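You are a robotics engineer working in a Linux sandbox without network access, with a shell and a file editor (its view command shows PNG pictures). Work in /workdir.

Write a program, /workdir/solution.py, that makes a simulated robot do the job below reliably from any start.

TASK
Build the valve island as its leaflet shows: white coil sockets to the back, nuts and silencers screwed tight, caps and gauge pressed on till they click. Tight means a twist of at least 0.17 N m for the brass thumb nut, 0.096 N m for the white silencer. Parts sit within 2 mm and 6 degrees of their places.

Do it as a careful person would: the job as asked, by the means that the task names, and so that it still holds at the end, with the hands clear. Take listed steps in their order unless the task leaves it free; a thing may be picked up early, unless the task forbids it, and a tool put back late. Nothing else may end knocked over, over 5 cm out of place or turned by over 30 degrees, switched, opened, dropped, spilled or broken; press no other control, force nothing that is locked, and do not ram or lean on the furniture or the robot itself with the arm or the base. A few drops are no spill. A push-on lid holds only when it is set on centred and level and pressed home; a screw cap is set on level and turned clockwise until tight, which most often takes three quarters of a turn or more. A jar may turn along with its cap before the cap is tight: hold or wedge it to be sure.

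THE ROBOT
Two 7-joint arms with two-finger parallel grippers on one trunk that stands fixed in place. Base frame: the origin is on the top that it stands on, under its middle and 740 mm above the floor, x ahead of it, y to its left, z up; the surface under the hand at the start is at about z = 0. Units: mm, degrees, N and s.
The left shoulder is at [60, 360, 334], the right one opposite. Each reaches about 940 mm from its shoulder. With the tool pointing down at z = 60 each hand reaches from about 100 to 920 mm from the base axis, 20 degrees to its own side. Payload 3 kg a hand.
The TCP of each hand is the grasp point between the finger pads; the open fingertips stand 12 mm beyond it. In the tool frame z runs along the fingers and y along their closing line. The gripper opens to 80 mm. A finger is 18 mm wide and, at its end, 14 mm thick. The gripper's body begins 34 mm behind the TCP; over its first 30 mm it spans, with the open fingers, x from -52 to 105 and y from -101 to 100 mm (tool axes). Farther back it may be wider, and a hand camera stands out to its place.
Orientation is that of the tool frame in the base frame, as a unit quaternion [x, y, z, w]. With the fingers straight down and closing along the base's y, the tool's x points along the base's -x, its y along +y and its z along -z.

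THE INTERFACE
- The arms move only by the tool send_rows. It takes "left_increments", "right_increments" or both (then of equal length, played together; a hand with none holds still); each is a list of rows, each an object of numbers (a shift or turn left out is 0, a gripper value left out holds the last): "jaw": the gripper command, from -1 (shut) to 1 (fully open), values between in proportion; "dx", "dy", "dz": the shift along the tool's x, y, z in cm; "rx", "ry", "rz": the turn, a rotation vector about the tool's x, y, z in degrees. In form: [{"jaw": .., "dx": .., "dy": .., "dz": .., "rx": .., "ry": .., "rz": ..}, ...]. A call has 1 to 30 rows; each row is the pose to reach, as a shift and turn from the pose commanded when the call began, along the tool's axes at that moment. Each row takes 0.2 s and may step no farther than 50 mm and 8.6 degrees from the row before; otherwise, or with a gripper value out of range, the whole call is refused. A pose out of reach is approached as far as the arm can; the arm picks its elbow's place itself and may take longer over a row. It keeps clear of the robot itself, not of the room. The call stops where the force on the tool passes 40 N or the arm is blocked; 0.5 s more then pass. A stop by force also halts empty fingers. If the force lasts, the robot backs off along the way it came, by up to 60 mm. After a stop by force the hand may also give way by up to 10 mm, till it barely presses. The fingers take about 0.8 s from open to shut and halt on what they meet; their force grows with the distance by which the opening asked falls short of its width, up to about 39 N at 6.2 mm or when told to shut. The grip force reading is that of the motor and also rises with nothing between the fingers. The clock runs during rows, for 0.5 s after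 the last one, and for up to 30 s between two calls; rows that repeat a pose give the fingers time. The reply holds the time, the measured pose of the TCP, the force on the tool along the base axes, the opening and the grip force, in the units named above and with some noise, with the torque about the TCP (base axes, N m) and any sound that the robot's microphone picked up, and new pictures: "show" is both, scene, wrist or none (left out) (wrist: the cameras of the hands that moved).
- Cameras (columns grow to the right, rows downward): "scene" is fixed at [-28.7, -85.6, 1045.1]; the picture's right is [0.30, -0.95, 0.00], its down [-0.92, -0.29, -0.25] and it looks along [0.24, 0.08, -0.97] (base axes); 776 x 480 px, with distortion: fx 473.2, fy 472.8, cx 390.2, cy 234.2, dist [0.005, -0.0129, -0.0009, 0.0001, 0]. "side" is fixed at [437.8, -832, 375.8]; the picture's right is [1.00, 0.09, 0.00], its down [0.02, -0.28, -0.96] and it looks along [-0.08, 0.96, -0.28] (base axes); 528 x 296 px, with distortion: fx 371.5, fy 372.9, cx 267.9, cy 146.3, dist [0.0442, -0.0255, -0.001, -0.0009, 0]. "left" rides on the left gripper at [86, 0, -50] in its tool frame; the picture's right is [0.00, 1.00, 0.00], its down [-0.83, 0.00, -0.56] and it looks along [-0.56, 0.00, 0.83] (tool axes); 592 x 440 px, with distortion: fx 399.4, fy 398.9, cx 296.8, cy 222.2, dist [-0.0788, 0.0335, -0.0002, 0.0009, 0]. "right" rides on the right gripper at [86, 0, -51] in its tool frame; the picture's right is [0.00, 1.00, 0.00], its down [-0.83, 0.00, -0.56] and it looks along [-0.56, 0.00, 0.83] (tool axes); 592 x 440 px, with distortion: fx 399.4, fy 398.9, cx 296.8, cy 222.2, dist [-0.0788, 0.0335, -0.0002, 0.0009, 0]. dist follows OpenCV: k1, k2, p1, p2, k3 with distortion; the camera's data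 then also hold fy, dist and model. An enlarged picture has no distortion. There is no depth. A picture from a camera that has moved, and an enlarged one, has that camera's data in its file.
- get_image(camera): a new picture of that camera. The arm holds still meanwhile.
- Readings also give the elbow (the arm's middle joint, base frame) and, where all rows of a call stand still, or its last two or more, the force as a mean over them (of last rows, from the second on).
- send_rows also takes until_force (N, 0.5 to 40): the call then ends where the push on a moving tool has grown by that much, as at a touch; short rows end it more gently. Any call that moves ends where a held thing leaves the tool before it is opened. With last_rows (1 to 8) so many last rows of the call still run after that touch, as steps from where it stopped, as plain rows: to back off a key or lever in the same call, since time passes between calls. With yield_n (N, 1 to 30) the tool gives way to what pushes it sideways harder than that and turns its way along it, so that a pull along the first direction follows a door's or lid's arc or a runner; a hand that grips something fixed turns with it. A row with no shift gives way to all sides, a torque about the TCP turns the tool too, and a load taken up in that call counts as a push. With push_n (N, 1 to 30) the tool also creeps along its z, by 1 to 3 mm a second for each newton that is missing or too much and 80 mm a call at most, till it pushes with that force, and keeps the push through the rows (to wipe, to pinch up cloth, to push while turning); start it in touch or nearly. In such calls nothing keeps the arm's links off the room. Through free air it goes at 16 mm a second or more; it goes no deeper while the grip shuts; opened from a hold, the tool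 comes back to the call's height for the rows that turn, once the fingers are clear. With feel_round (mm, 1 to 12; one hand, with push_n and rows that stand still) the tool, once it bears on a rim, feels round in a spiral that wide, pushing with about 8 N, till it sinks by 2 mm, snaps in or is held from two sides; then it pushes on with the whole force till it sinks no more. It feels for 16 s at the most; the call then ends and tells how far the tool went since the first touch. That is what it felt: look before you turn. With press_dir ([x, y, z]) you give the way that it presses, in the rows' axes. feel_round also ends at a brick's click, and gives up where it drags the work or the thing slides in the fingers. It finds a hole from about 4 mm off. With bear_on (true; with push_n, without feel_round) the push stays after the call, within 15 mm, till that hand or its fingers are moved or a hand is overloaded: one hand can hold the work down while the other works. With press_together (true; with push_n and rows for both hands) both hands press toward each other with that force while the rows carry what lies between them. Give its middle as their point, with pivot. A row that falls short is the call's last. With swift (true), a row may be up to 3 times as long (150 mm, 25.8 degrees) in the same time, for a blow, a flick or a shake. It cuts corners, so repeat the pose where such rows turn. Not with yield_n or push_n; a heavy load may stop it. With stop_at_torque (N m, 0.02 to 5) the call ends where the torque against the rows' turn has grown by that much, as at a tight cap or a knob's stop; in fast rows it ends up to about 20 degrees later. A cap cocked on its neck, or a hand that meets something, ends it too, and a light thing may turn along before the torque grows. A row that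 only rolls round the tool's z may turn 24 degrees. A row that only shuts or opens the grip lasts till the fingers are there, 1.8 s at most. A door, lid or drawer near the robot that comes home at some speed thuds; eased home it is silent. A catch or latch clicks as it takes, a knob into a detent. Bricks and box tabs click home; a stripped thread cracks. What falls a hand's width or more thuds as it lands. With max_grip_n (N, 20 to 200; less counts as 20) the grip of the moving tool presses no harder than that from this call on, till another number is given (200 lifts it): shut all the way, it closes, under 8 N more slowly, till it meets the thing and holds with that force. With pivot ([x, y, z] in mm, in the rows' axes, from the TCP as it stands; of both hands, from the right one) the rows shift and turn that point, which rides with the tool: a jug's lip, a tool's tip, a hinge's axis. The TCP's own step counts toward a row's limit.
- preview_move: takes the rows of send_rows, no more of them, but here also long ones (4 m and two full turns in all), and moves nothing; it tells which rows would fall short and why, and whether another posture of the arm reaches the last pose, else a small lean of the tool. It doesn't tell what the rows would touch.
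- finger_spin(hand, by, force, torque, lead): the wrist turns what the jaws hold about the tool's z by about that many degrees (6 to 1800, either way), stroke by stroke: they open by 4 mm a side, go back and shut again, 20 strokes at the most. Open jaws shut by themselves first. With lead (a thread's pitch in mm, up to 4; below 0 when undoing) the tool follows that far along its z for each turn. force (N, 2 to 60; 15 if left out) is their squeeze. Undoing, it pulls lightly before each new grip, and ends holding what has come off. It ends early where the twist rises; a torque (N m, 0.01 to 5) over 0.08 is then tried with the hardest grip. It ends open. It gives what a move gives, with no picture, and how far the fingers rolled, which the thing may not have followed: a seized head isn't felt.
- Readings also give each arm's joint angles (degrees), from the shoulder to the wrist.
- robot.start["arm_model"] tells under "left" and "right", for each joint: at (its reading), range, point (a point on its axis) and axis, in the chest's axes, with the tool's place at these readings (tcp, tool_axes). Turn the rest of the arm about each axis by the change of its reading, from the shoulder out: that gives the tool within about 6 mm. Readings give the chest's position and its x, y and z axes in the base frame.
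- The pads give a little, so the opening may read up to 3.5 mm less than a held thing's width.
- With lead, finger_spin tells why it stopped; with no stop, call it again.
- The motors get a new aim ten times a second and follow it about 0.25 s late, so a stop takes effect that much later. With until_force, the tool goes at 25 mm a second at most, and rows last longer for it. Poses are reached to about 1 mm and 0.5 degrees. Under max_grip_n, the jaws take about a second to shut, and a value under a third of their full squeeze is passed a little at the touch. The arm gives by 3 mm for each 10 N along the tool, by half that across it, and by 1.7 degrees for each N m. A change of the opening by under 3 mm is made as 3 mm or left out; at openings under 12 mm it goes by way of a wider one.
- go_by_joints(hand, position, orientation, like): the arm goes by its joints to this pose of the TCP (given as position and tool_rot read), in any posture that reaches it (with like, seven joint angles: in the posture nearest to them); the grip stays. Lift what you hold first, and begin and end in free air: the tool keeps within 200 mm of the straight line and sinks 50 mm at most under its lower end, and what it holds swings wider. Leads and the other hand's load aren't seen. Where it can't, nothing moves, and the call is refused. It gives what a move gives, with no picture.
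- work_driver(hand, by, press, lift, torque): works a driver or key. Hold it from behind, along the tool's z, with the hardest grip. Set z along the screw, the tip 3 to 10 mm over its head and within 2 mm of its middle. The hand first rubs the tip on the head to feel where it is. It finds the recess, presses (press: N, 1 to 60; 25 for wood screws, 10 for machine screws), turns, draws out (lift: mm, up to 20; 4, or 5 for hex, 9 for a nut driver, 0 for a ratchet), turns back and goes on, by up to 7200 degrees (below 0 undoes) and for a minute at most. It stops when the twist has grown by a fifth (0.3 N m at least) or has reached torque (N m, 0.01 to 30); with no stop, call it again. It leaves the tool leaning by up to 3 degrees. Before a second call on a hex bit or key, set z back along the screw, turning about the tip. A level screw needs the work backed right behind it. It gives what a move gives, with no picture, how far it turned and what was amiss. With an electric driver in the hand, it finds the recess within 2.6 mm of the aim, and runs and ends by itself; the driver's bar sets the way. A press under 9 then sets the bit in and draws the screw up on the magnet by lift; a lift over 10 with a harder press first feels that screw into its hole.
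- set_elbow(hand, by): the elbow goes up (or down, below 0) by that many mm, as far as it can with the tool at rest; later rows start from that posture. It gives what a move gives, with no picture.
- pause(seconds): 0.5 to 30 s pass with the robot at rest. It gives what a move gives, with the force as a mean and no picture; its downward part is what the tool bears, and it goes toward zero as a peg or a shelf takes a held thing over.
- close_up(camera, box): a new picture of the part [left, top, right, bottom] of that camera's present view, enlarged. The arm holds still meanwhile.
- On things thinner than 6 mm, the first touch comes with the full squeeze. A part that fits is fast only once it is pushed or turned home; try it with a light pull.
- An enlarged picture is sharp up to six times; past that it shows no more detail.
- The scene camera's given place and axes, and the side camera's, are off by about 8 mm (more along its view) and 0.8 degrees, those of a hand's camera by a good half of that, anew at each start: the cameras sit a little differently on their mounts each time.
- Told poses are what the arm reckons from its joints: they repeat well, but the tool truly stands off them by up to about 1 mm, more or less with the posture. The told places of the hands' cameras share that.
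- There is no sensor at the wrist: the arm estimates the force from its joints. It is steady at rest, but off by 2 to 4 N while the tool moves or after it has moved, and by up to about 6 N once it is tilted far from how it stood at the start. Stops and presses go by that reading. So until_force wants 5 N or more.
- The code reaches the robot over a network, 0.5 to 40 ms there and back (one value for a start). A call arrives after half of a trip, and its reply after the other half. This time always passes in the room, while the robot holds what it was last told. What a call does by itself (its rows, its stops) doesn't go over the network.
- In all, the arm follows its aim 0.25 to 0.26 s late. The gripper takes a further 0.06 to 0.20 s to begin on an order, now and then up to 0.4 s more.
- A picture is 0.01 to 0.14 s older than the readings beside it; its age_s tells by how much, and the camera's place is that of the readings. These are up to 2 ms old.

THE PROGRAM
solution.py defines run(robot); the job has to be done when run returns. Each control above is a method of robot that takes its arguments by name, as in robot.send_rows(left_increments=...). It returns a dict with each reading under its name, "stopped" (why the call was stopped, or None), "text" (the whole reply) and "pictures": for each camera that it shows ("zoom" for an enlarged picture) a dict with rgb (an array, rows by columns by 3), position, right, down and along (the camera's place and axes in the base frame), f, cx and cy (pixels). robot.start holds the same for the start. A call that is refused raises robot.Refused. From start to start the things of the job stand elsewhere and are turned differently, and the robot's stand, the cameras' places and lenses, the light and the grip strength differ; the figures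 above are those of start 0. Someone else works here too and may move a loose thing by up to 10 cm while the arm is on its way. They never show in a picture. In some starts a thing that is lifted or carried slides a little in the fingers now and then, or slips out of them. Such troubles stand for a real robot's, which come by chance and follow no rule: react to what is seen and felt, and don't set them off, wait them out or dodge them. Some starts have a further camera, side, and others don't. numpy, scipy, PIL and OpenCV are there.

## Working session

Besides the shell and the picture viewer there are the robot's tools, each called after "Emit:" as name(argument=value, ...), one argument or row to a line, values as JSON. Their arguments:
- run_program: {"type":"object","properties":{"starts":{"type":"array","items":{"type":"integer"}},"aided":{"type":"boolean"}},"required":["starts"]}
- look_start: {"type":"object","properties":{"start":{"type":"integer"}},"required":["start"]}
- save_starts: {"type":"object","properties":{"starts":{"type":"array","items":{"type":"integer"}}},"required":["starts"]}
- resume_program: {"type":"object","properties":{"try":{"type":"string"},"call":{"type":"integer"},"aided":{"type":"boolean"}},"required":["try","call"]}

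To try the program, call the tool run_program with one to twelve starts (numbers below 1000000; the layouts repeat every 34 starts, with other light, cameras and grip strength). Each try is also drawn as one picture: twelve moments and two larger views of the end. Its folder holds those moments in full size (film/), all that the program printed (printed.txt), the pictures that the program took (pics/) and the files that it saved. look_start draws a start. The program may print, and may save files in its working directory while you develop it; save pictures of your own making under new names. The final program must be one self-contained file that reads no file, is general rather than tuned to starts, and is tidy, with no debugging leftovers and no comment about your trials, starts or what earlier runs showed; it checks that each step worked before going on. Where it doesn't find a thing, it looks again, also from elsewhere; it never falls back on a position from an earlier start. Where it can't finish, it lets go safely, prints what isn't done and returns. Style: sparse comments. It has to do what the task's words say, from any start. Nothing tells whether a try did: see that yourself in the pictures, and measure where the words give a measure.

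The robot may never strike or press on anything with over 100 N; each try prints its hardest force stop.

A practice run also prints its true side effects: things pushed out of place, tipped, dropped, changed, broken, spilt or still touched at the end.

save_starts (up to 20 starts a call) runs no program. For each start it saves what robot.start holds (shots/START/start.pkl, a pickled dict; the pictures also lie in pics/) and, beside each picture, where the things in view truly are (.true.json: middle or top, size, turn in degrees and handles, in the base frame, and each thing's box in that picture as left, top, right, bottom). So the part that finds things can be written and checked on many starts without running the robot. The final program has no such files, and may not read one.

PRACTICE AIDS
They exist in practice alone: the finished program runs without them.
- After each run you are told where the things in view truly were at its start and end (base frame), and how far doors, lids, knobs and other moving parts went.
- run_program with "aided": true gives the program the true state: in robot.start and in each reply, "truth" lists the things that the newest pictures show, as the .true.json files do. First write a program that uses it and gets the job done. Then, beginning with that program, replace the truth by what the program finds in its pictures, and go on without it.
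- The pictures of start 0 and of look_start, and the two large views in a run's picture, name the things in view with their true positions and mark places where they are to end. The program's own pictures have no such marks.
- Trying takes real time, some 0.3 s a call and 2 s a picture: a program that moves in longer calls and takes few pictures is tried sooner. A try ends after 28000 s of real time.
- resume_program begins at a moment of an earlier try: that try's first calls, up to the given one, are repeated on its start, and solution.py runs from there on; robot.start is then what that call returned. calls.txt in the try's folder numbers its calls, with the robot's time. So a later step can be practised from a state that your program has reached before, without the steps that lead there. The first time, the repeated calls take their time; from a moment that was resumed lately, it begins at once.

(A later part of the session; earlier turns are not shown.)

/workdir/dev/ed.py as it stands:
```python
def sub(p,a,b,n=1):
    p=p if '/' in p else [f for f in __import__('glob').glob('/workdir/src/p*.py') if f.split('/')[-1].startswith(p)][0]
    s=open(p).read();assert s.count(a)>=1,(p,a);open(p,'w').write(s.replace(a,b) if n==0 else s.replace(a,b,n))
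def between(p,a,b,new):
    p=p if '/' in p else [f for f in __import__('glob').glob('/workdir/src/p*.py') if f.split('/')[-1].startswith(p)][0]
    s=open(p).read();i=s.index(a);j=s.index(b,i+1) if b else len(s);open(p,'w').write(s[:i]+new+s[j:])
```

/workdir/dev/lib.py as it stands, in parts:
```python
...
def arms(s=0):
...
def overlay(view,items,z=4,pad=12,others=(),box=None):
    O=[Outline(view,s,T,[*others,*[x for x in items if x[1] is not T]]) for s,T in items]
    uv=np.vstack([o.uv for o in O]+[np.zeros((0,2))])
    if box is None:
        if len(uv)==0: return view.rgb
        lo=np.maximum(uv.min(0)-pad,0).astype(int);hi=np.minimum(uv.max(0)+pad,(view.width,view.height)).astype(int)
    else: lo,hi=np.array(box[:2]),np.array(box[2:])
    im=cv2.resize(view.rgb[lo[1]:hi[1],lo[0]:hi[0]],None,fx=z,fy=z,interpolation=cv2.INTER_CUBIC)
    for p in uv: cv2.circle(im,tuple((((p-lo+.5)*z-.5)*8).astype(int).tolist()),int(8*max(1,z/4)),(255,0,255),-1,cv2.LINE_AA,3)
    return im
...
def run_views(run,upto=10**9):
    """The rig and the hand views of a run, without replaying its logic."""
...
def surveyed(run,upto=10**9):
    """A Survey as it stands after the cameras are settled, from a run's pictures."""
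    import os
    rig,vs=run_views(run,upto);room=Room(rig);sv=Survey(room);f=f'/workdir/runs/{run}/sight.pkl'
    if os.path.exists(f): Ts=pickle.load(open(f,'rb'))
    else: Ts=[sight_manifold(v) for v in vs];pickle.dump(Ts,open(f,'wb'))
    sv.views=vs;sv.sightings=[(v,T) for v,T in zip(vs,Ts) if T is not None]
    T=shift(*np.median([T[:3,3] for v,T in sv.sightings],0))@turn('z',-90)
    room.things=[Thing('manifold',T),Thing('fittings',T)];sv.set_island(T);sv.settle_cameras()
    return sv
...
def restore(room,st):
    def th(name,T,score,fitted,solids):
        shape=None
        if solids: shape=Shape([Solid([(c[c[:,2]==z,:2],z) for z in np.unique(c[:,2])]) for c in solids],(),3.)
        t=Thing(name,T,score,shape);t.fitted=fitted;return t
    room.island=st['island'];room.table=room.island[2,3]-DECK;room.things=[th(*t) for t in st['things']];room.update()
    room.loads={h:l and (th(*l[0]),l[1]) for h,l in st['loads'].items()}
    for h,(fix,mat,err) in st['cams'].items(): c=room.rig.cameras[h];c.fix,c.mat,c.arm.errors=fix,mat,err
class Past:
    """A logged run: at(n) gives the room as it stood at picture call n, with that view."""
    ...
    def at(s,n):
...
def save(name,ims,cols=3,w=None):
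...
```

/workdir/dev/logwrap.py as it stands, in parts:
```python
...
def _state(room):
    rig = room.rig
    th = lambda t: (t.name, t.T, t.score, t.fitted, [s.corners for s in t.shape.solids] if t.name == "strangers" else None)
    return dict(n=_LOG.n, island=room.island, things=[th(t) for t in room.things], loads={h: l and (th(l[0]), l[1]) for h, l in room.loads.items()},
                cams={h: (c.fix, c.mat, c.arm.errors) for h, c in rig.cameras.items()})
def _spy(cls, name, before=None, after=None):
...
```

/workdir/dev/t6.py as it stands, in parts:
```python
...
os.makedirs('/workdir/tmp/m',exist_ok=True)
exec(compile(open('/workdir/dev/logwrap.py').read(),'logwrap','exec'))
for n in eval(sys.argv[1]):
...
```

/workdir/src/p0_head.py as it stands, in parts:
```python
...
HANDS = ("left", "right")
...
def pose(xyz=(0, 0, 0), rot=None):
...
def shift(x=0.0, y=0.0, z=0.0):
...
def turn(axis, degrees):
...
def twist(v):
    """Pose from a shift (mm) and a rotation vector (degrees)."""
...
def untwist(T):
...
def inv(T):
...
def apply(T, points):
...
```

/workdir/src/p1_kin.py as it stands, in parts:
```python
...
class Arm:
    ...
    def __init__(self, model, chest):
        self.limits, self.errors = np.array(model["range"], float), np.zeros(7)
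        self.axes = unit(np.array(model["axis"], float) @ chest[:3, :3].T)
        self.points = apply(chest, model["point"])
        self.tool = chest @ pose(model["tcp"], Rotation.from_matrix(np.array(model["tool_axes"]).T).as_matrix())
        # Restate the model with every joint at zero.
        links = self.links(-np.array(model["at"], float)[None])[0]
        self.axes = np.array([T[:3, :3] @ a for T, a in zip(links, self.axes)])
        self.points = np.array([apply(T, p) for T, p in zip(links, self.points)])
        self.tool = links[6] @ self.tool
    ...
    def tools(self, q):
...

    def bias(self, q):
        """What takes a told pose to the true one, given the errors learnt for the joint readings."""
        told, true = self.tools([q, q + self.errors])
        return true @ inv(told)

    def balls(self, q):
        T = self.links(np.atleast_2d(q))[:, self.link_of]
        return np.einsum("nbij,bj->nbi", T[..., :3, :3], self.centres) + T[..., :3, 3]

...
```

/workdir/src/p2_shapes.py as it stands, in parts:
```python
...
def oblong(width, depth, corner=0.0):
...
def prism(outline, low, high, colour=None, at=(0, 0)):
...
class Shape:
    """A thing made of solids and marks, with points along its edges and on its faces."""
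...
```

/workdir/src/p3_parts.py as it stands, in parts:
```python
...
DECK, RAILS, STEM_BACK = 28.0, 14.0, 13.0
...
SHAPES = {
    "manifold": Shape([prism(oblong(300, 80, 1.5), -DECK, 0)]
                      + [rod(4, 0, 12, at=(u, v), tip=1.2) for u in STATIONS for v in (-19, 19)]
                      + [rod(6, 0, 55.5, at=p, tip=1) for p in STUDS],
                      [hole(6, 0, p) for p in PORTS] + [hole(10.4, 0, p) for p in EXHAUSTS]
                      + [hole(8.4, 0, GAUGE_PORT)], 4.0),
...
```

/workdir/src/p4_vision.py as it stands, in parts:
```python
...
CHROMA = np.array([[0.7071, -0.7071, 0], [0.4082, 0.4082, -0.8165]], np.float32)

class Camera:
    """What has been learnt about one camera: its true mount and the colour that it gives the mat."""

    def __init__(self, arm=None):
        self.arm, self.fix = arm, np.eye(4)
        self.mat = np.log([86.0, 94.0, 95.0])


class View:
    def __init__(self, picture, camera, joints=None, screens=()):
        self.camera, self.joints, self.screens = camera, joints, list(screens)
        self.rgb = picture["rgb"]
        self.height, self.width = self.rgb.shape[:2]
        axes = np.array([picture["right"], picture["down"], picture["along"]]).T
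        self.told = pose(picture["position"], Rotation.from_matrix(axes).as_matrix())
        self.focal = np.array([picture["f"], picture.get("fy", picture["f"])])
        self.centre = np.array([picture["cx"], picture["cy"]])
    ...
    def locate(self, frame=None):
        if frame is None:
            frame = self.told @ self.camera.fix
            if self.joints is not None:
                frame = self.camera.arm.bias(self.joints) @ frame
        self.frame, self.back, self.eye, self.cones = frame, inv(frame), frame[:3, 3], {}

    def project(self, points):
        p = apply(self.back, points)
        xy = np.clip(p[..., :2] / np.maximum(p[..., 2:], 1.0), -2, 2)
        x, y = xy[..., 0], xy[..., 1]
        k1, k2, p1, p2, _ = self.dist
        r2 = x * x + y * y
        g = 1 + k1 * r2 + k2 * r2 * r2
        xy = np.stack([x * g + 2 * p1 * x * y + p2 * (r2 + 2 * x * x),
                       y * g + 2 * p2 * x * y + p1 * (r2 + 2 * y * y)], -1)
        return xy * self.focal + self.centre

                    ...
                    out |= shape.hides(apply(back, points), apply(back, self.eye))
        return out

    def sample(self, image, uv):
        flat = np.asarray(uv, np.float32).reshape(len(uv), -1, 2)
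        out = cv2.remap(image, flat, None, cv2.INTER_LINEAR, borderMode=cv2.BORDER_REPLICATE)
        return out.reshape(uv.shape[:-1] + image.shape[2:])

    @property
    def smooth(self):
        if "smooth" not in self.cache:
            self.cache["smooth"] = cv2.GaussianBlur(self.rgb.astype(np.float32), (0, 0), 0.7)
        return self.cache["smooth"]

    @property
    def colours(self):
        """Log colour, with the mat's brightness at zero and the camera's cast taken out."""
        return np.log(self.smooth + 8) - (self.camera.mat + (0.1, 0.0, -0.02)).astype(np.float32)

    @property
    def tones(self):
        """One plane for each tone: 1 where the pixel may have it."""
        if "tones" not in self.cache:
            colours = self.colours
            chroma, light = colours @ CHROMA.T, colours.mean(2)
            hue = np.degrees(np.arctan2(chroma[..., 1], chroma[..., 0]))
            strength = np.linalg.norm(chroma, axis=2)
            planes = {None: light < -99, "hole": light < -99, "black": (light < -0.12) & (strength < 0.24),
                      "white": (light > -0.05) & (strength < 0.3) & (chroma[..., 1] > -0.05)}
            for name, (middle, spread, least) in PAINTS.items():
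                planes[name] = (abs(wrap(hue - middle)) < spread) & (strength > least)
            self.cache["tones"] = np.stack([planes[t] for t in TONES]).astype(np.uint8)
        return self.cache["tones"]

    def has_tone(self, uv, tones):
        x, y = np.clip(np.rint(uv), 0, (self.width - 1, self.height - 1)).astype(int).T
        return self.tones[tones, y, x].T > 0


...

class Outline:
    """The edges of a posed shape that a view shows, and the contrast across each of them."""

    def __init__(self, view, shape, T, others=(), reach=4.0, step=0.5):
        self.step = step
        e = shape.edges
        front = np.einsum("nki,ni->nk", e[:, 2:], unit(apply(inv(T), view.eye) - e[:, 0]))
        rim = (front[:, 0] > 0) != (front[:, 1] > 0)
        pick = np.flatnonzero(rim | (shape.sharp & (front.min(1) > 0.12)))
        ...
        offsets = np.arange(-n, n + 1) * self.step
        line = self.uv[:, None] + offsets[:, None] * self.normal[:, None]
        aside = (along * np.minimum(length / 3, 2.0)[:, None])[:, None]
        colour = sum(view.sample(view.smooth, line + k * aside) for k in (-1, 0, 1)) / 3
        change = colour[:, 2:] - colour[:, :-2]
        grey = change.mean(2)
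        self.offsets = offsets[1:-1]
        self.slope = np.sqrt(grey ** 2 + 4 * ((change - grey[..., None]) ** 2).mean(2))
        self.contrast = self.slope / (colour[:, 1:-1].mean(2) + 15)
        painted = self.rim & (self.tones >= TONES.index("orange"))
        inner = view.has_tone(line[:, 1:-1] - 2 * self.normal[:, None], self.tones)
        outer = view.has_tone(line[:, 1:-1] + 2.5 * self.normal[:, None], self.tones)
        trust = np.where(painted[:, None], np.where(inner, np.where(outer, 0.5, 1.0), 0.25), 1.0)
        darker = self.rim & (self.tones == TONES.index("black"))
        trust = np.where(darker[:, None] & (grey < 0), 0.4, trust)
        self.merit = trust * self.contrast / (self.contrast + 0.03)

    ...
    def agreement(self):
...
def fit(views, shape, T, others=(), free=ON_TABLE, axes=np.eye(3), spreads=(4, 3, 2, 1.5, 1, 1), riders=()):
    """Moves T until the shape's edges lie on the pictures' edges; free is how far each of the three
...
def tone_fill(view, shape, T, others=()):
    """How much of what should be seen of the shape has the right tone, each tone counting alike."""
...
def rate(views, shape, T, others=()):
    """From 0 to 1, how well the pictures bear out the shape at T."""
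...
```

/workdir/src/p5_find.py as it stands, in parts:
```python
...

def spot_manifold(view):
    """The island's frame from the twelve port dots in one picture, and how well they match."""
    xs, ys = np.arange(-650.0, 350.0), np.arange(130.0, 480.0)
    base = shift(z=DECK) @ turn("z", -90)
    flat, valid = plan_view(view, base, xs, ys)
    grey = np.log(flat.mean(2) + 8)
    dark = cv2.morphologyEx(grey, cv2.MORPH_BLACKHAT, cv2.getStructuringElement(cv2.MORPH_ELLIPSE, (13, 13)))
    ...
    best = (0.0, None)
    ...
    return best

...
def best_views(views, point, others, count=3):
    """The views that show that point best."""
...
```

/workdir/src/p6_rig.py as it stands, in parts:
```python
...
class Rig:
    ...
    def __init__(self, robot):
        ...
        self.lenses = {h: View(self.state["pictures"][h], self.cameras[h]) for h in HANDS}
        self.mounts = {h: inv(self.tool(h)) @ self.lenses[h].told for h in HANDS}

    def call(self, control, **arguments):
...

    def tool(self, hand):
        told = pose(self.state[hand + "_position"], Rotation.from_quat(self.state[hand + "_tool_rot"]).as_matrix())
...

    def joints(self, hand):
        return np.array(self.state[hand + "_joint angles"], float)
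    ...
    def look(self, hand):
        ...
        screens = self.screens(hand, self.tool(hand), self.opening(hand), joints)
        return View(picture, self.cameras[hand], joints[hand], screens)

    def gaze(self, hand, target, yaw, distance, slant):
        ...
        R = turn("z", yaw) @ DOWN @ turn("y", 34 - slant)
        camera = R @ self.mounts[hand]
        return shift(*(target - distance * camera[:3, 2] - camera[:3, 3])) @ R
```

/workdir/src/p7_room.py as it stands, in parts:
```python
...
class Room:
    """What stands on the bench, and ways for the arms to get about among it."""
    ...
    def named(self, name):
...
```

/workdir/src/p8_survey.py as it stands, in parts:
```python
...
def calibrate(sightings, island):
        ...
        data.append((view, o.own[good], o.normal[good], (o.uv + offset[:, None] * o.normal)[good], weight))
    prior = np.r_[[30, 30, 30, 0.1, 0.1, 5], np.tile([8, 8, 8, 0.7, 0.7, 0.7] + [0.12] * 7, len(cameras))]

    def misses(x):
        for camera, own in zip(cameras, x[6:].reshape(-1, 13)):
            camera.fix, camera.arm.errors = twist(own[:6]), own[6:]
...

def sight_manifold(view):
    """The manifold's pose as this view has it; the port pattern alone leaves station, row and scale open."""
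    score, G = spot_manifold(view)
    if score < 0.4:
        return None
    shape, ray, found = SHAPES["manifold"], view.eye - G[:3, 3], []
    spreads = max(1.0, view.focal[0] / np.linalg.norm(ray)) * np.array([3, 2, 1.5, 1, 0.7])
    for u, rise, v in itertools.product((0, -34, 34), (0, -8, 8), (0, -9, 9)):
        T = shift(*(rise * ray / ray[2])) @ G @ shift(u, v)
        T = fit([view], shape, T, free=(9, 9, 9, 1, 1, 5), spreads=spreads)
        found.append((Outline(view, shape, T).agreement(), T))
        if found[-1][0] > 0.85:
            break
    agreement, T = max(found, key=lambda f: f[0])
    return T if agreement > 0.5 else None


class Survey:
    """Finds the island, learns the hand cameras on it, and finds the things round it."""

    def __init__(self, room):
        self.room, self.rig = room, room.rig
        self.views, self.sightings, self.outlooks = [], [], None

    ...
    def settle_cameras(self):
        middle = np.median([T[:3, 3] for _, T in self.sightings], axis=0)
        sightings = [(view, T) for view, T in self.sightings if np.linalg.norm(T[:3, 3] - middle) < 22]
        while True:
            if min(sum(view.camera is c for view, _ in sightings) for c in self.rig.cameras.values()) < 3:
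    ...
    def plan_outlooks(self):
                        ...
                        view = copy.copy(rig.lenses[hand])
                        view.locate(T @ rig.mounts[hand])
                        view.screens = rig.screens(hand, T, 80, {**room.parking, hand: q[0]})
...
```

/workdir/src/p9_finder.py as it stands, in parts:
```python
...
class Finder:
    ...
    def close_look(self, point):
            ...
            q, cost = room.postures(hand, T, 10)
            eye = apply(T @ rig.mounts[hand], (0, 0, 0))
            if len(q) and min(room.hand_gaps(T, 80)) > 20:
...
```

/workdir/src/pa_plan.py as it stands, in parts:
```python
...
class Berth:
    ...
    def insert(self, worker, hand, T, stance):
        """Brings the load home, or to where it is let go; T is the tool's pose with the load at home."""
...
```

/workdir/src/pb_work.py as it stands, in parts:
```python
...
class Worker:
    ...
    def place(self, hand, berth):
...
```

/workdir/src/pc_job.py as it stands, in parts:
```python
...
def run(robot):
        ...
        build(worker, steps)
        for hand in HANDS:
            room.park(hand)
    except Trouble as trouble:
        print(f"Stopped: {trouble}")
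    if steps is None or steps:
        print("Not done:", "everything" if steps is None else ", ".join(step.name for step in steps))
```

View /workdir/tmp/a.png

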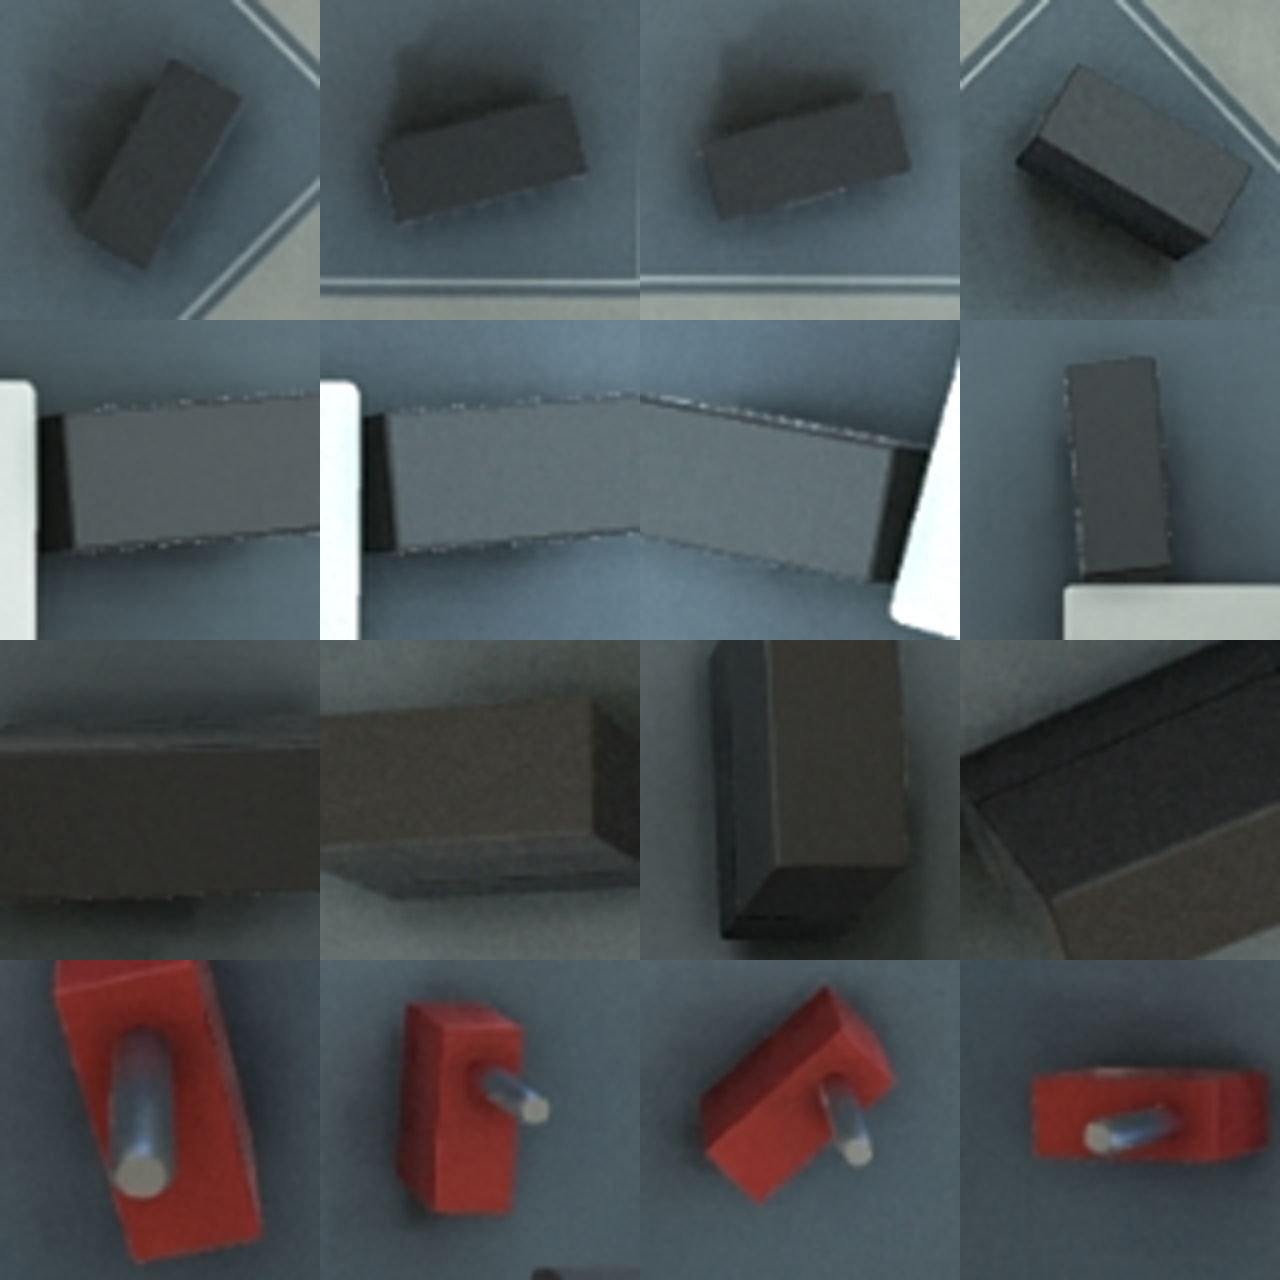

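```bash
cd /workdir && cat > /tmp/a.py <<'E'
import sys;sys.path.insert(0,'/workdir/dev')
from lib import *
ims=[]
for run,n in (('007_start1',125),('007_start2',75)):
    P=Past(run);v=P.at(n);st=[x for x in P.S if x['tag']=='step'][0];restore(P.room,st);b=P.room.named('block')[0]
    uv=v.project(b.centre).astype(int);ims.append(overlay(v,[(b.shape,b.T)],2,box=(uv[0]-100,uv[1]-100,uv[0]+100,uv[1]+100)))
run='007_start20';P=Past(run);first=[x for x in P.S if x['tag']=='step'][0]
rig,vs=run_views(run,first['n']);room=Room(rig);restore(room,first)
for v in vs: v.locate()
c=np.array([526,-307,18.])
for v in best_views(vs,c,[],4):
    uv=v.project(c);r=66;lo=np.clip(uv-r,0,(v.width-2*r,v.height-2*r)).astype(int);ims.append(cv2.resize(v.rgb[lo[1]:lo[1]+2*r,lo[0]:lo[0]+2*r],None,fx=3,fy=3,interpolation=cv2.INTER_CUBIC))
    T=fit([v],SHAPES['gauge'],shift(526,-307,0));print(v.call,T[:3,3],rate([v],SHAPES['gauge'],T),Outline(v,SHAPES['gauge'],T).agreement(),tone_fill(v,SHAPES['gauge'],T))
save('a',ims,3)
E
python3 /tmp/a.py
```

```text
Traceback (most recent call last):
  File "/tmp/a.py", line 6, in <module>
    uv=v.project(b.centre).astype(int);ims.append(overlay(v,[(b.shape,b.T)],2,box=(uv[0]-100,uv[1]-100,uv[0]+100,uv[1]+100)))
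                                                  ~~~~~~~^^^^^^^^^^^^^^^^^^^^^^^^^^^^^^^^^^^^^^^^^^^^^^^^^^^^^^^^^^^^^^^^^^^
  File "/workdir/dev/lib.py", line 29, in overlay
    im=cv2.resize(view.rgb[lo[1]:hi[1],lo[0]:hi[0]],None,fx=z,fy=z,interpolation=cv2.INTER_CUBIC)
cv2.error: OpenCV(4.12.0) /io/opencv/modules/imgproc/src/resize.cpp:4208: error: (-215:Assertion failed) !ssize.empty() in function 'resize'
```

View /workdir/tmp/a.png

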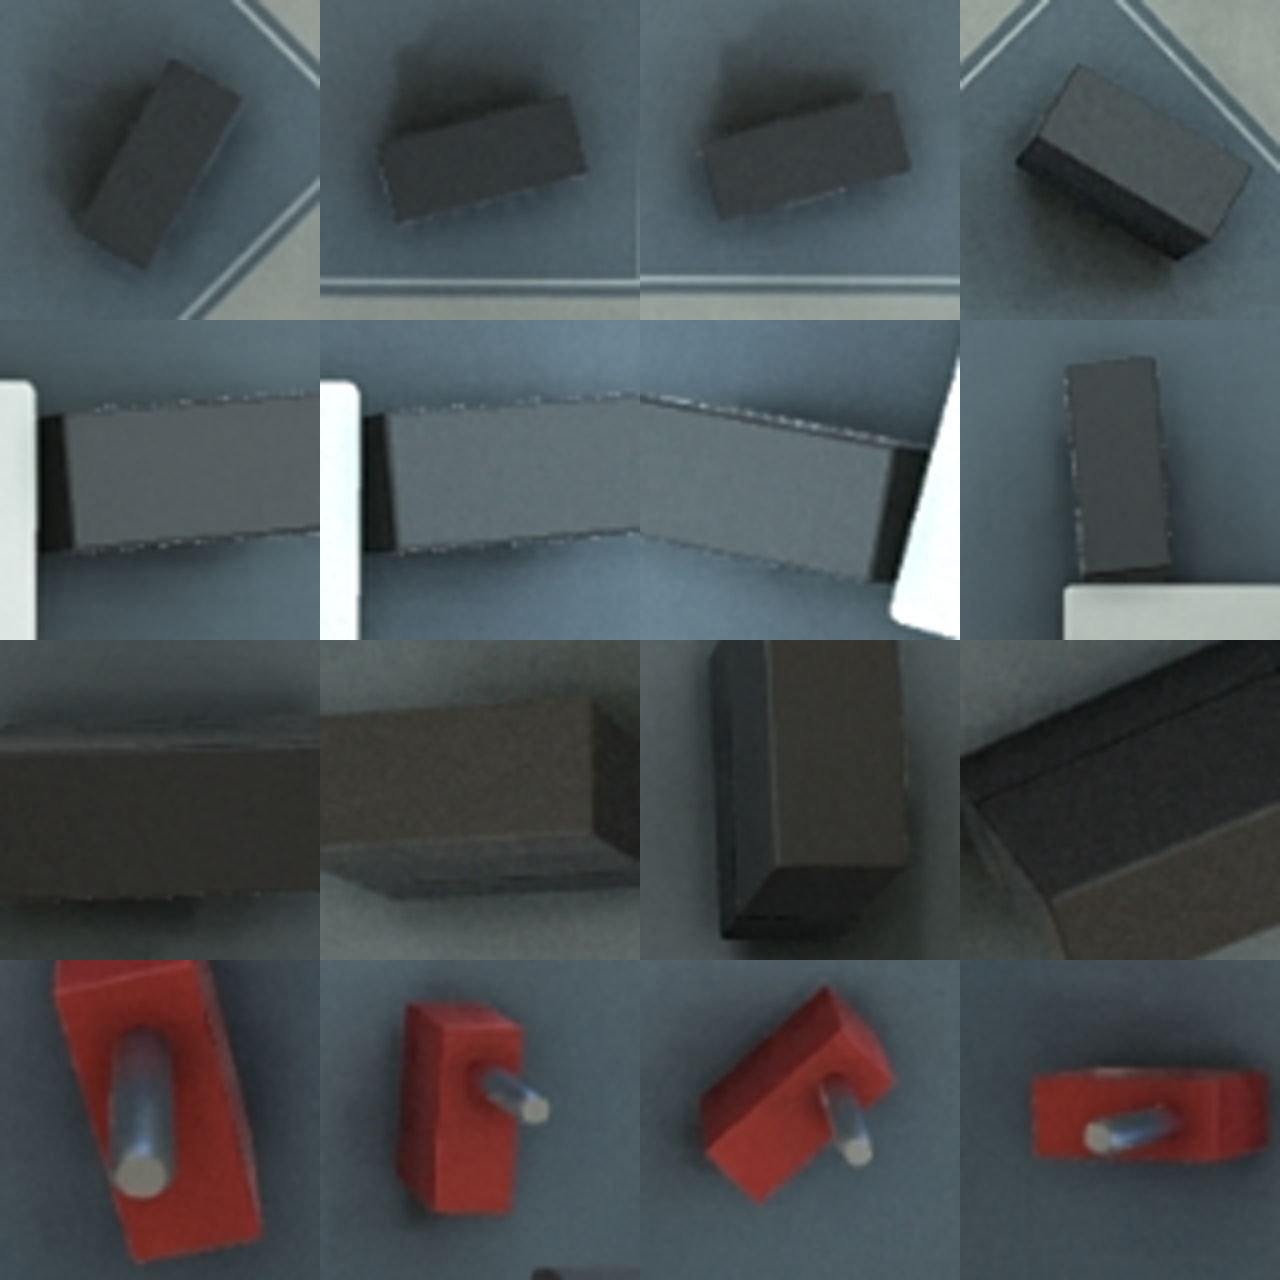

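```bash
cd /workdir && sed -i 's/    else: lo,hi=np.array(box\[:2\]),np.array(box\[2:\])/    else: lo,hi=np.maximum(np.array(box[:2]),0).astype(int),np.array(box[2:]).astype(int)/' dev/lib.py && python3 /tmp/a.py
```

```text
79 [ 525.92 -306.17   -0.  ] 0.5787103476689932 0.6520078463693231 0.8595169884579201
118 [ 526.14 -306.23   -0.  ] 0.5549181255866108 0.6144521809328477 0.8788879517310536
100 [ 522.89 -306.91   -0.  ] 0.6827249731940415 0.7150814722197519 0.9434391502628563
54 [ 526.16 -306.     -0.  ] 0.5511848431071026 0.6291480388353362 0.8451016586057487
```

View /workdir/tmp/a.png

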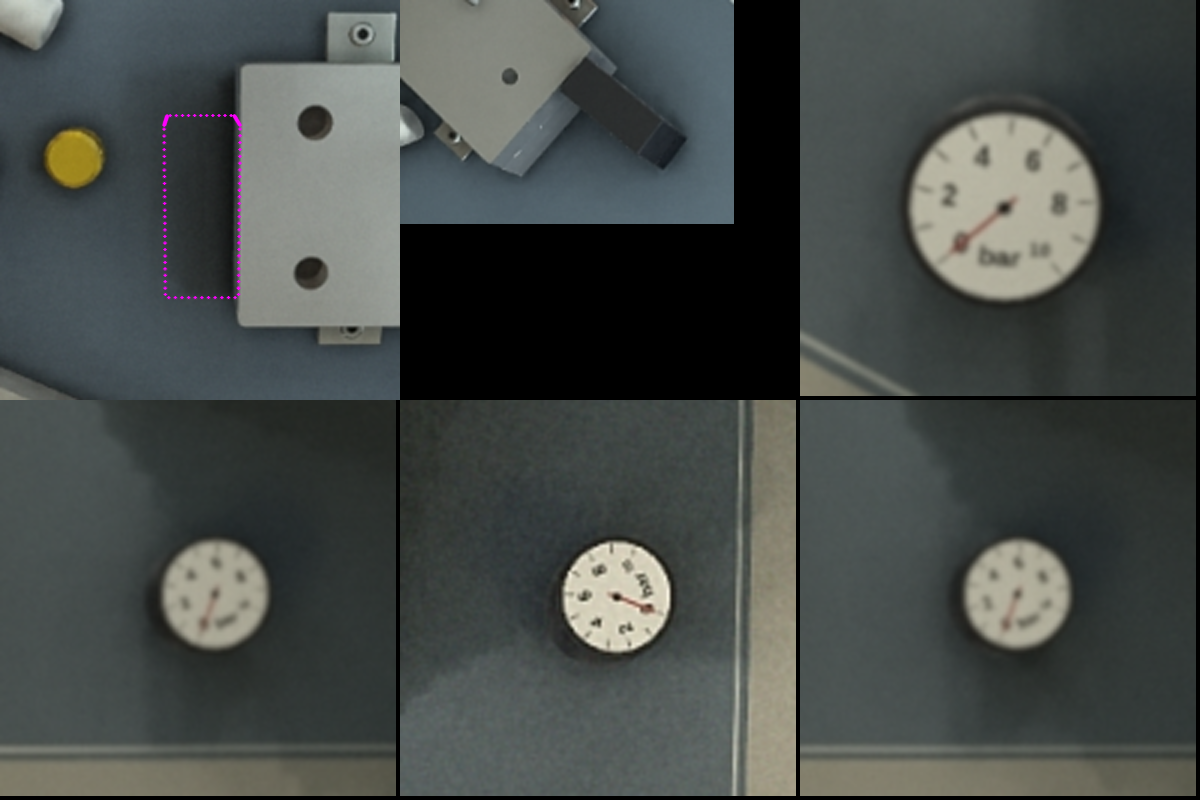

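```bash
cd /workdir && cp -r src tmp/src_007 && cat > /tmp/e.py <<'E'
import sys;sys.path.insert(0,'/workdir/dev')
from ed import *
sub('p1','np.array(model["range"], float), np.zeros(7)','np.array(model["range"], float), np.zeros(10)')
between('p1','    def bias(self, q):','    def balls(','''    def bias(self, q):
        """What takes a told pose to the true one, given the errors learnt for the joints and the arm's place."""
        told, true = self.tools([q, q + self.errors[:7]])
        return shift(*self.errors[7:]) @ true @ inv(told)

''')
between('p4','class Camera:','class View:','''class Camera:
    """What has been learnt about one camera: how its told pose follows from the tool's (mount and offset),
    what takes that to its true pose (fix), and the colour that it gives the mat."""

    def __init__(self, arm=None):
        self.arm, self.mount, self.offset, self.fix = arm, np.eye(4), np.zeros(3), np.eye(4)
        self.mat = np.log([86.0, 94.0, 95.0])


''')
sub('p4','frame = self.told @ self.camera.fix','frame = shift(*-self.camera.offset) @ self.told @ self.camera.fix')
sub('p4','''    def project(self, points):''','''    @property
    def tool(self):
        return self.frame @ inv(self.camera.mount @ self.camera.fix)

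    def project(self, points):''')
sub('p6','''        self.mounts = {h: inv(self.tool(h)) @ self.lenses[h].told for h in HANDS}
''','''        self.pairs = {h: [(self.told(h), self.lenses[h].told)] for h in HANDS}
        for hand in HANDS:
            self.learn_mount(hand)
''')
between('p6','    def tool(self, hand):','    def joints(','''    def told(self, hand):
        return pose(self.state[hand + "_position"], Rotation.from_quat(self.state[hand + "_tool_rot"]).as_matrix())

    def tool(self, hand):
        return self.arms[hand].bias(self.joints(hand)) @ self.told(hand)

    def learn_mount(self, hand):
        pairs, camera = self.pairs[hand], self.cameras[hand]
        first = inv(pairs[0][0]) @ pairs[0][1]

        def misses(x):
            return np.r_[0.1 * x[6:], np.ravel([untwist(inv(shift(*x[6:]) @ tool @ first @ twist(x)) @ eye)
                                                for tool, eye in pairs])]

        x = least_squares(misses, np.zeros(9)).x
        camera.mount, camera.offset = first @ twist(x), x[6:]

''')
sub('p6','''        return View(picture, self.cameras[hand], joints[hand], screens)''','''        view = View(picture, self.cameras[hand], joints[hand], screens)
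        self.pairs[hand].append((self.told(hand), view.told))
        return view''')
sub('p6','camera = R @ self.mounts[hand]','camera = R @ self.cameras[hand].mount')
sub('p8','view.locate(T @ rig.mounts[hand])','view.locate(T @ rig.cameras[hand].mount)')
sub('p9','eye = apply(T @ rig.mounts[hand], (0, 0, 0))','eye = (T @ rig.cameras[hand].mount)[:3, 3]')
sub('p8','''    prior = np.r_[[30, 30, 30, 0.1, 0.1, 5], np.tile([8, 8, 8, 0.7, 0.7, 0.7] + [0.12] * 7, len(cameras))]''',
'''    prior = np.r_[[30, 30, 1, 0.05, 0.05, 5], np.tile([6, 6, 10] + [0.6] * 3 + [0.07] * 7 + [0.7] * 3, len(cameras))]''')
sub('p8','x[6:].reshape(-1, 13)','x[6:].reshape(-1, 16)')
sub('p8','''        middle = np.median([T[:3, 3] for _, T in self.sightings], axis=0)
        sightings = [(view, T) for view, T in self.sightings if np.linalg.norm(T[:3, 3] - middle) < 22]
''','''        for hand in HANDS:
            self.rig.learn_mount(hand)
        middle = np.median([T[:3, 3] for _, T in self.sightings], axis=0)
        sightings = [(view, T) for view, T in self.sightings if np.linalg.norm(T[:3, 3] - middle) < 45]
''')
sub('p5','''def spot_manifold(view):
    """The island's frame from the twelve port dots in one picture, and how well they match."""
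    xs, ys = np.arange(-650.0, 350.0), np.arange(130.0, 480.0)
    base = shift(z=DECK) @ turn("z", -90)''','''def spot_manifold(view, level):
    """How well the twelve port dots are found at that level in one picture, and the island's frame."""
    xs, ys = np.arange(-650.0, 350.0), np.arange(130.0, 480.0)
    base = shift(z=level) @ turn("z", -90)''')
between('p8','def sight_manifold(view):','class Survey:','''def sight_manifold(view):
    """The manifold's pose as this view has it; the port pattern alone leaves station, row and scale open."""
    spots = []
    for rise in (0, -10, 10, -20, 20, -30, 30):
        spots.append(spot_manifold(view, DECK + rise))
        score, G = max(spots, key=lambda s: s[0])
        if score > 0.62:
            break
    if score < 0.4:
        return None
    shape, ray, found = SHAPES["manifold"], view.eye - G[:3, 3], []
    spreads = max(1.0, view.focal[0] / np.linalg.norm(ray)) * np.array([3, 2, 1.5, 1, 0.7])
    for u, rise, v in itertools.product((0, -34, 34), (0, -8, 8), (0, -9, 9)):
        T = shift(*(rise * ray / ray[2])) @ G @ shift(u, v)
        T = fit([view], shape, T, free=(9, 9, 9, 1, 1, 5), spreads=spreads)
        found.append((Outline(view, shape, T).agreement(), T))
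        if found[-1][0] > 0.8:
            break
    agreement, T = max(found, key=lambda f: f[0])
    return T if agreement > 0.45 else None


''')
# sharp-edge planes
sub('p4','''    def has_tone(self, uv, tones):
        x, y = np.clip(np.rint(uv), 0, (self.width - 1, self.height - 1)).astype(int).T
        return self.tones[tones, y, x].T > 0
''','''    @property
    def ridges(self):
        """One plane for each of eight normals: up to 255 where a sharp edge stands out of grain and shading."""
        if "ridges" not in self.cache:
            x, y = np.meshgrid(*[np.arange(-7.0, 8.0)] * 2)
            image, planes = self.rgb @ np.vstack([np.full(3, 1 / 3), CHROMA]).T.astype(np.float32), []
            for angle in np.arange(8) * np.pi / 8:
                across, along = x * np.cos(angle) + y * np.sin(angle), y * np.cos(angle) - x * np.sin(angle)
                kernels = [across * np.exp(-0.5 * ((across / s) ** 2 + (along / 2) ** 2)) for s in (1.0, 3.0)]
                fine, broad = (np.sqrt(cv2.filter2D(image, -1, k / (k * across).sum()) ** 2 @ np.ones(3, np.float32))
                               for k in kernels)
                step = np.maximum(fine - 0.8 * broad, 0) ** 2
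                floor = (1.5 * np.quantile(fine[::4, ::4], 0.3) + 0.004 * image[..., 0]) ** 2
                planes.append(255 * step / (step + floor))
            self.cache["ridges"] = np.uint8(planes)
        return self.cache["ridges"]

    def lookup(self, planes, which, uv):
        x, y = np.clip(np.rint(uv), 0, (self.width - 1, self.height - 1)).astype(int).T
        return planes[which, y, x].T

    def has_tone(self, uv, tones):
        return self.lookup(self.tones, tones, uv) > 0
''')
sub('p4','''        self.contrast = self.slope / (colour[:, 1:-1].mean(2) + 15)
''','')
sub('p4','''        self.merit = trust * self.contrast / (self.contrast + 0.03)''','''        self.merit = trust * view.lookup(view.ridges, ridge_of(self.normal), line[:, 1:-1]) / 255''')
sub('p4','''class Outline:''','''def ridge_of(normals):
    return np.rint(np.arctan2(normals[:, 1], normals[:, 0]) * 8 / np.pi).astype(int) % 8


class Outline:''')
sub('dev/logwrap.py','cams={h: (c.fix, c.mat, c.arm.errors) for','cams={h: (c.fix, c.mat, c.arm.errors, c.mount, c.offset) for')
sub('dev/lib.py',"for h,(fix,mat,err) in st['cams'].items(): c=room.rig.cameras[h];c.fix,c.mat,c.arm.errors=fix,mat,err",
"""for h,(fix,mat,err,*more) in st['cams'].items():
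        c=room.rig.cameras[h];c.fix,c.mat,c.arm.errors=fix,mat,np.r_[err,0,0,0][:10]
        if more: c.mount,c.offset=more""")
E
python3 /tmp/e.py && rm -f runs/*/sight.pkl && cat > dev/t8.py <<'E'
"""Calibration over the logged surveys."""
from mock import *
RUNS=[r.split('/')[-1] for r in sorted(glob.glob('/workdir/runs/00[67]_*')) if '17' not in r]
def survey_end(run):
    f=f'/workdir/runs/{run}/dbg.txt'
    return int(open(f).read().split()[0])+1 if os.path.exists(f) else 10**9
if __name__=='__main__':
  for run in RUNS[int(sys.argv[1])::2]:
    t=time.time();sv=surveyed(run,survey_end(run));rig=sv.rig
    print(run,len(sv.views),len(sv.sightings),sv.room.island[:3,3],'agree',np.percentile([Outline(v,SHAPES['manifold'],sv.room.island).agreement() for v,T in sv.sightings],[0,50]),'%.0fs'%(time.time()-t))
    for h in HANDS: c=rig.cameras[h];print('    ',untwist(c.fix),c.offset,c.mount[:3,3],c.arm.errors[7:])
E
cd dev && (timeout 550 python3 -u t8.py 0 > /tmp/o0 2>&1 & timeout 550 python3 -u t8.py 1 > /tmp/o1 2>&1; wait; cat /tmp/o0 /tmp/o1)
```

```text
Traceback (most recent call last):
  File "/workdir/dev/t8.py", line 9, in <module>
    t=time.time();sv=surveyed(run,survey_end(run));rig=sv.rig
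                     ~~~~~~~~^^^^^^^^^^^^^^^^^^^^^
  File "/workdir/dev/lib.py", line 73, in surveyed
    rig,vs=run_views(run,upto);room=Room(rig);sv=Survey(room);f=f'/workdir/runs/{run}/sight.pkl'
           ~~~~~~~~~^^^^^^^^^^
  File "/workdir/dev/lib.py", line 67, in run_views
    R.i=i-1;v=rig.look(args['camera']);v.call=i;v.hand=args['camera'];v.tool=rig.tool(v.hand);v.opening=rig.opening(v.hand);v.q=rig.joints(v.hand);vs.append(v)
                                                                      ^^^^^^
AttributeError: property 'tool' of 'View' object has no setter
Traceback (most recent call last):
  File "/workdir/dev/t8.py", line 9, in <module>
    t=time.time();sv=surveyed(run,survey_end(run));rig=sv.rig
                     ~~~~~~~~^^^^^^^^^^^^^^^^^^^^^
  File "/workdir/dev/lib.py", line 73, in surveyed
    rig,vs=run_views(run,upto);room=Room(rig);sv=Survey(room);f=f'/workdir/runs/{run}/sight.pkl'
           ~~~~~~~~~^^^^^^^^^^
  File "/workdir/dev/lib.py", line 67, in run_views
    R.i=i-1;v=rig.look(args['camera']);v.call=i;v.hand=args['camera'];v.tool=rig.tool(v.hand);v.opening=rig.opening(v.hand);v.q=rig.joints(v.hand);vs.append(v)
                                                                      ^^^^^^
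AttributeError: property 'tool' of 'View' object has no setter
```

```bash
cd /workdir && sed -i "s/v.tool=rig.tool(v.hand);//" dev/lib.py && cd dev && (timeout 550 python3 -u t8.py 0 > /tmp/o0 2>&1 & timeout 550 python3 -u t8.py 1 > /tmp/o1 2>&1; wait; cat /tmp/o0 /tmp/o1)
```

```text
006_start0 19 15 [292.67  29.88  27.64] agree [0.75 0.86] 21s
     [ 1.57  3.38 -1.81 -0.29  0.05 -0.59] [ 0.72  0.46 -0.29] [ 86.27  -0.03 -50.59] [-0.21 -0.03 -0.33]
     [-1.49  1.46 -0.62 -0.07 -0.2   0.06] [-0.33  0.3   0.67] [ 86.21  -0.07 -50.51] [ 0.21  0.03 -0.48]
006_start16 19 16 [292.24 130.97  29.49] agree [0.8  0.86] 22s
     [-0.89  3.1   7.48  0.39  0.09 -0.12] [ 0.68 -0.22 -0.37] [ 86.3    0.   -50.65] [ 0.39 -0.18  0.58]
     [ 3.46  3.81 -5.32  0.23  0.2  -0.37] [-0.03  0.36  0.56] [ 86.21  -0.05 -50.53] [-0.39  0.17  1.26]
006_start3 16 14 [292.61  31.12  27.8 ] agree [0.83 0.89] 24s
     [ 2.43  3.12 -5.88  0.1   0.21 -0.23] [ 0.48 -0.97 -0.57] [ 86.27  -0.02 -50.84] [-0.22 -0.33 -1.65]
     [-3.01  1.49 -4.42 -0.12  0.12 -0.23] [0.3  0.36 0.73] [ 86.28   0.01 -50.47] [ 0.22  0.33 -0.36]
006_start7 19 16 [293.41 -69.45  27.59] agree [0.81 0.86] 19s
     [ 1.5  -2.66 -6.32 -0.17  0.19 -0.13] [-0.77  0.31 -0.13] [ 86.2   -0.02 -50.49] [-0.23 -0.68 -0.43]
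     [-4.02  2.53  5.52 -0.39  0.9  -0.28] [-0.05 -0.43  0.54] [ 86.17   0.03 -50.49] [0.23 0.68 0.02]
007_start1 19 15 [292.53  29.87  25.51] agree [0.81 0.89] 20s
     [-3.81  0.48 -9.78 -0.03 -0.54 -0.01] [ 0.99 -0.28 -0.21] [ 86.31   0.06 -50.53] [ 0.06 -0.05 -1.13]
     [-4.93  0.84  1.73 -0.16  0.26  0.  ] [0.03 0.45 0.79] [ 86.21  -0.01 -50.41] [-0.07  0.05 -1.58]
007_start2 19 15 [292.56 130.27  29.4 ] agree [0.79 0.92] 23s
     [ 1.08 -4.87  3.26 -0.35  0.04  0.09] [-0.04 -1.22 -0.1 ] [ 86.07   0.01 -50.41] [ 0.12 -0.26  1.01]
     [ 1.54 -3.51  3.71  0.53  0.13 -0.46] [0.49 0.17 0.99] [ 86.17   0.04 -50.37] [-0.12  0.26  0.86]
007_start6 19 15 [292.8   30.06  27.75] agree [0.81 0.9 ] 21s
     [-0.35  1.72 -3.08 -0.    0.29 -0.29] [ 0.04  0.88 -0.06] [ 86.17   0.04 -50.44] [ 0.23  0.06 -0.66]
     [ 7.   -6.47  1.76 -0.47 -0.29  0.1 ] [-0.48 -0.25  0.56] [ 86.22   0.04 -50.42] [-0.23 -0.06 -0.2 ]
006_start12 18 15 [243.    80.08  29.14] agree [0.78 0.89] 20s
     [-3.19 -0.09  3.78  0.15  0.69 -0.08] [ 0.49  1.07 -0.31] [ 86.25   0.11 -50.58] [-0.11 -0.12  0.2 ]
     [-2.02  1.74 -2.73  0.03 -0.06  0.18] [-0.52  0.03  0.99] [ 86.22   0.01 -50.34] [0.11 0.12 0.91]
006_start25 20 16 [292.73 -70.42  28.26] agree [0.82 0.9 ] 19s
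     [ 1.56 -1.19 -0.05  0.08  0.56 -0.42] [-0.78  0.64 -0.2 ] [ 86.13  -0.05 -50.47] [ 0.07 -0.07  0.31]
     [ 6.04  0.49 -0.14  0.24  0.05  0.17] [-0.32 -0.49  0.76] [ 86.22   0.1  -50.49] [-0.07  0.07  0.07]
006_start4 15 13 [292.82 429.87  28.93] agree [0.78 0.87] 19s
     [-1.57  0.41  1.29  0.    0.2   0.19] [-0.39 -0.82 -0.14] [ 86.2   -0.02 -50.42] [-0.18 -0.11  0.36]
     [-4.25 -4.39 -2.27  0.13  0.17 -0.34] [ 0.58 -0.06  0.85] [ 86.09   0.04 -50.25] [ 0.18  0.11 -0.08]
006_start9 19 15 [293.06 -70.03  28.57] agree [0.86 0.91] 20s
     [-2.8   4.56  5.59 -0.46 -0.32  0.07] [ 0.91  0.55 -0.14] [ 86.11   0.01 -50.39] [ 0.11 -0.02  0.75]
     [-0.87 -2.93  0.22 -0.14  0.01 -0.1 ] [-0.44  0.33  0.62] [ 86.3    0.07 -50.6 ] [-0.11  0.02  0.  ]
007_start18 19 16 [292.68 -19.77  28.07] agree [0.81 0.86] 20s
     [-0.8   0.57  0.73 -0.63  0.33 -0.09] [-0.84 -0.78  0.11] [ 86.1   -0.17 -50.2 ] [ 0.55 -0.36  0.31]
     [ 0.29 -0.03 -1.54 -0.4   0.32 -0.9 ] [ 0.58 -0.29  0.73] [ 86.18  -0.02 -50.64] [-0.55  0.36 -0.51]
007_start20 19 15 [293.03  29.84  28.67] agree [0.74 0.82] 29s
     [ 1.09 -0.78  8.6  -0.26  0.06 -0.1 ] [-0.68  0.49 -0.1 ] [ 86.24   0.   -50.38] [ 0.   -0.63  1.59]
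     [-1.71  2.24 -5.38 -0.05 -0.03  0.09] [-0.16 -0.45  0.33] [ 86.36   0.07 -50.83] [-0.    0.63  0.21]
```

```bash
cd /workdir && sed -i "s/T=shift(\*np.median(\[T\[:3,3\] for v,T in sv.sightings\],0))@turn/T=shift(*np.median([T[:2,3] for v,T in sv.sightings],0),28)@turn/" dev/lib.py && cat > dev/t9.py <<'E'
"""Fingertips in the tool's axes as each calibration has them."""
from t8 import *
for run in RUNS[int(sys.argv[1])::2]:
    sv=surveyed(run,survey_end(run));rig=sv.rig;out=[]
    for h in HANDS:
        c=rig.cameras[h];D=[]
        for v in [v for v in sv.views if v.hand==h and v.opening>79]:
            v.screens=[];F=[v.tool@turn('z',a)@shift(y=v.opening/2) for a in (0,180)]
            T=F[0]
            tip=Shape([prism(oblong(18,14),-4,12,at=(0,7))])
            T=fit([v],tip,F[0],(),(3,3,3,.01,.01,.01),v.tool[:3,:3],(6,4,3,2,1.5,1),[(tip,F[1])]);D.append((inv(v.tool)@T)[:3,3]-(0,v.opening/2,0))
        out+=[np.median(D,0),np.std(D,0),c.arm.errors[9]]
    print(run,sv.room.island[:3,3],*[np.round(x,1) for x in out])
    if '007_start1' == run or '006_start0'==run: save('f'+sys.argv[1],[overlay(v,[(tip,T),(tip,T@inv(F[0])@F[1])],3,box=(0,290,592,440))],1)
E
cd dev && (timeout 550 python3 -u t9.py 0 > /tmp/o0 2>&1 & timeout 550 python3 -u t9.py 1 > /tmp/o1 2>&1; wait; cat /tmp/o0 /tmp/o1)
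```

```text
006_start0 [292.66  29.87  28.08] [ 0.1 -0.1 -1.3] [0.1 0.  0. ] 0.1 [ 0.3  0.2 -1.4] [0.1 0.1 0.1] -0.1
006_start16 [292.26 131.    28.37] [ 0.2 -0.1  0.9] [0.1 0.1 0.2] -0.4 [-0.1  0.4 -1.8] [0.1 0.  0.3] 0.2
006_start3 [292.58  31.11  28.73] [ 0.4 -0.   0.9] [0.1 0.1 0.6] -0.8 [ 0.2 -0.  -1.4] [0.  0.  0.1] 0.5
006_start7 [293.41 -69.45  27.86] [ 0.  -0.3 -1.5] [0.2 0.1 0.1] -0.2 [ 0.3 -0.1 -0.8] [0.1 0.1 0.1] 0.2
007_start1 [292.45  29.88  27.24] [ 0.5 -0.  -0.6] [0.1 0.1 0.1] 0.4 [ 0.3  0.1 -0.9] [0.1 0.1 0.1] -0.0
007_start2 [292.56 130.29  28.31] [ 0.2 -0.  -1.2] [0.1 0.1 0.6] -0.0 [ 0.2  0.1 -0.5] [0.1 0.  0.5] -0.1
007_start6 [292.78  30.05  28.18] [ 0.1 -0.1 -1.9] [0.1 0.  0.8] -0.3 [ 0.2  0.1 -1.3] [0.  0.1 0.1] 0.2
006_start12 [242.99  80.12  28.38] [ 0.2 -0.1 -0.6] [0.1 0.  0.3] -0.4 [-0.   0.2 -1.6] [0.1 0.1 0.1] 0.2
006_start25 [292.73 -70.43  28.04] [ 0.2 -0.  -1.3] [0.1 0.1 0.1] 0.1 [ 0.2  0.2 -1.6] [0.2 0.1 0.4] -0.1
006_start4 [292.82 429.84  28.53] [ 0.1 -0.1 -1.5] [0.2 0.1 0.1] -0.0 [ 0.2 -0.  -1.8] [0.1 0.  0.6] -0.2
006_start9 [293.08 -70.05  28.12] [ 0.2 -0.2 -1. ] [0.  0.  0.1] 0.3 [ 0.2 -0.1 -0.9] [0.1 0.1 0.7] -0.4
007_start18 [292.68 -19.77  28.14] [ 0.4 -0.1 -1.6] [0.1 0.  0.5] 0.4 [ 0.2  0.3 -1.6] [0.2 0.1 0.6] -0.4
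007_start20 [293.09  29.85  27.74] [ 0.5 -0.4 -0.3] [0.1 0.1 0.1] 0.7 [ 0.4 -0.1 -1.8] [0.1 0.1 0.1] -0.6
```

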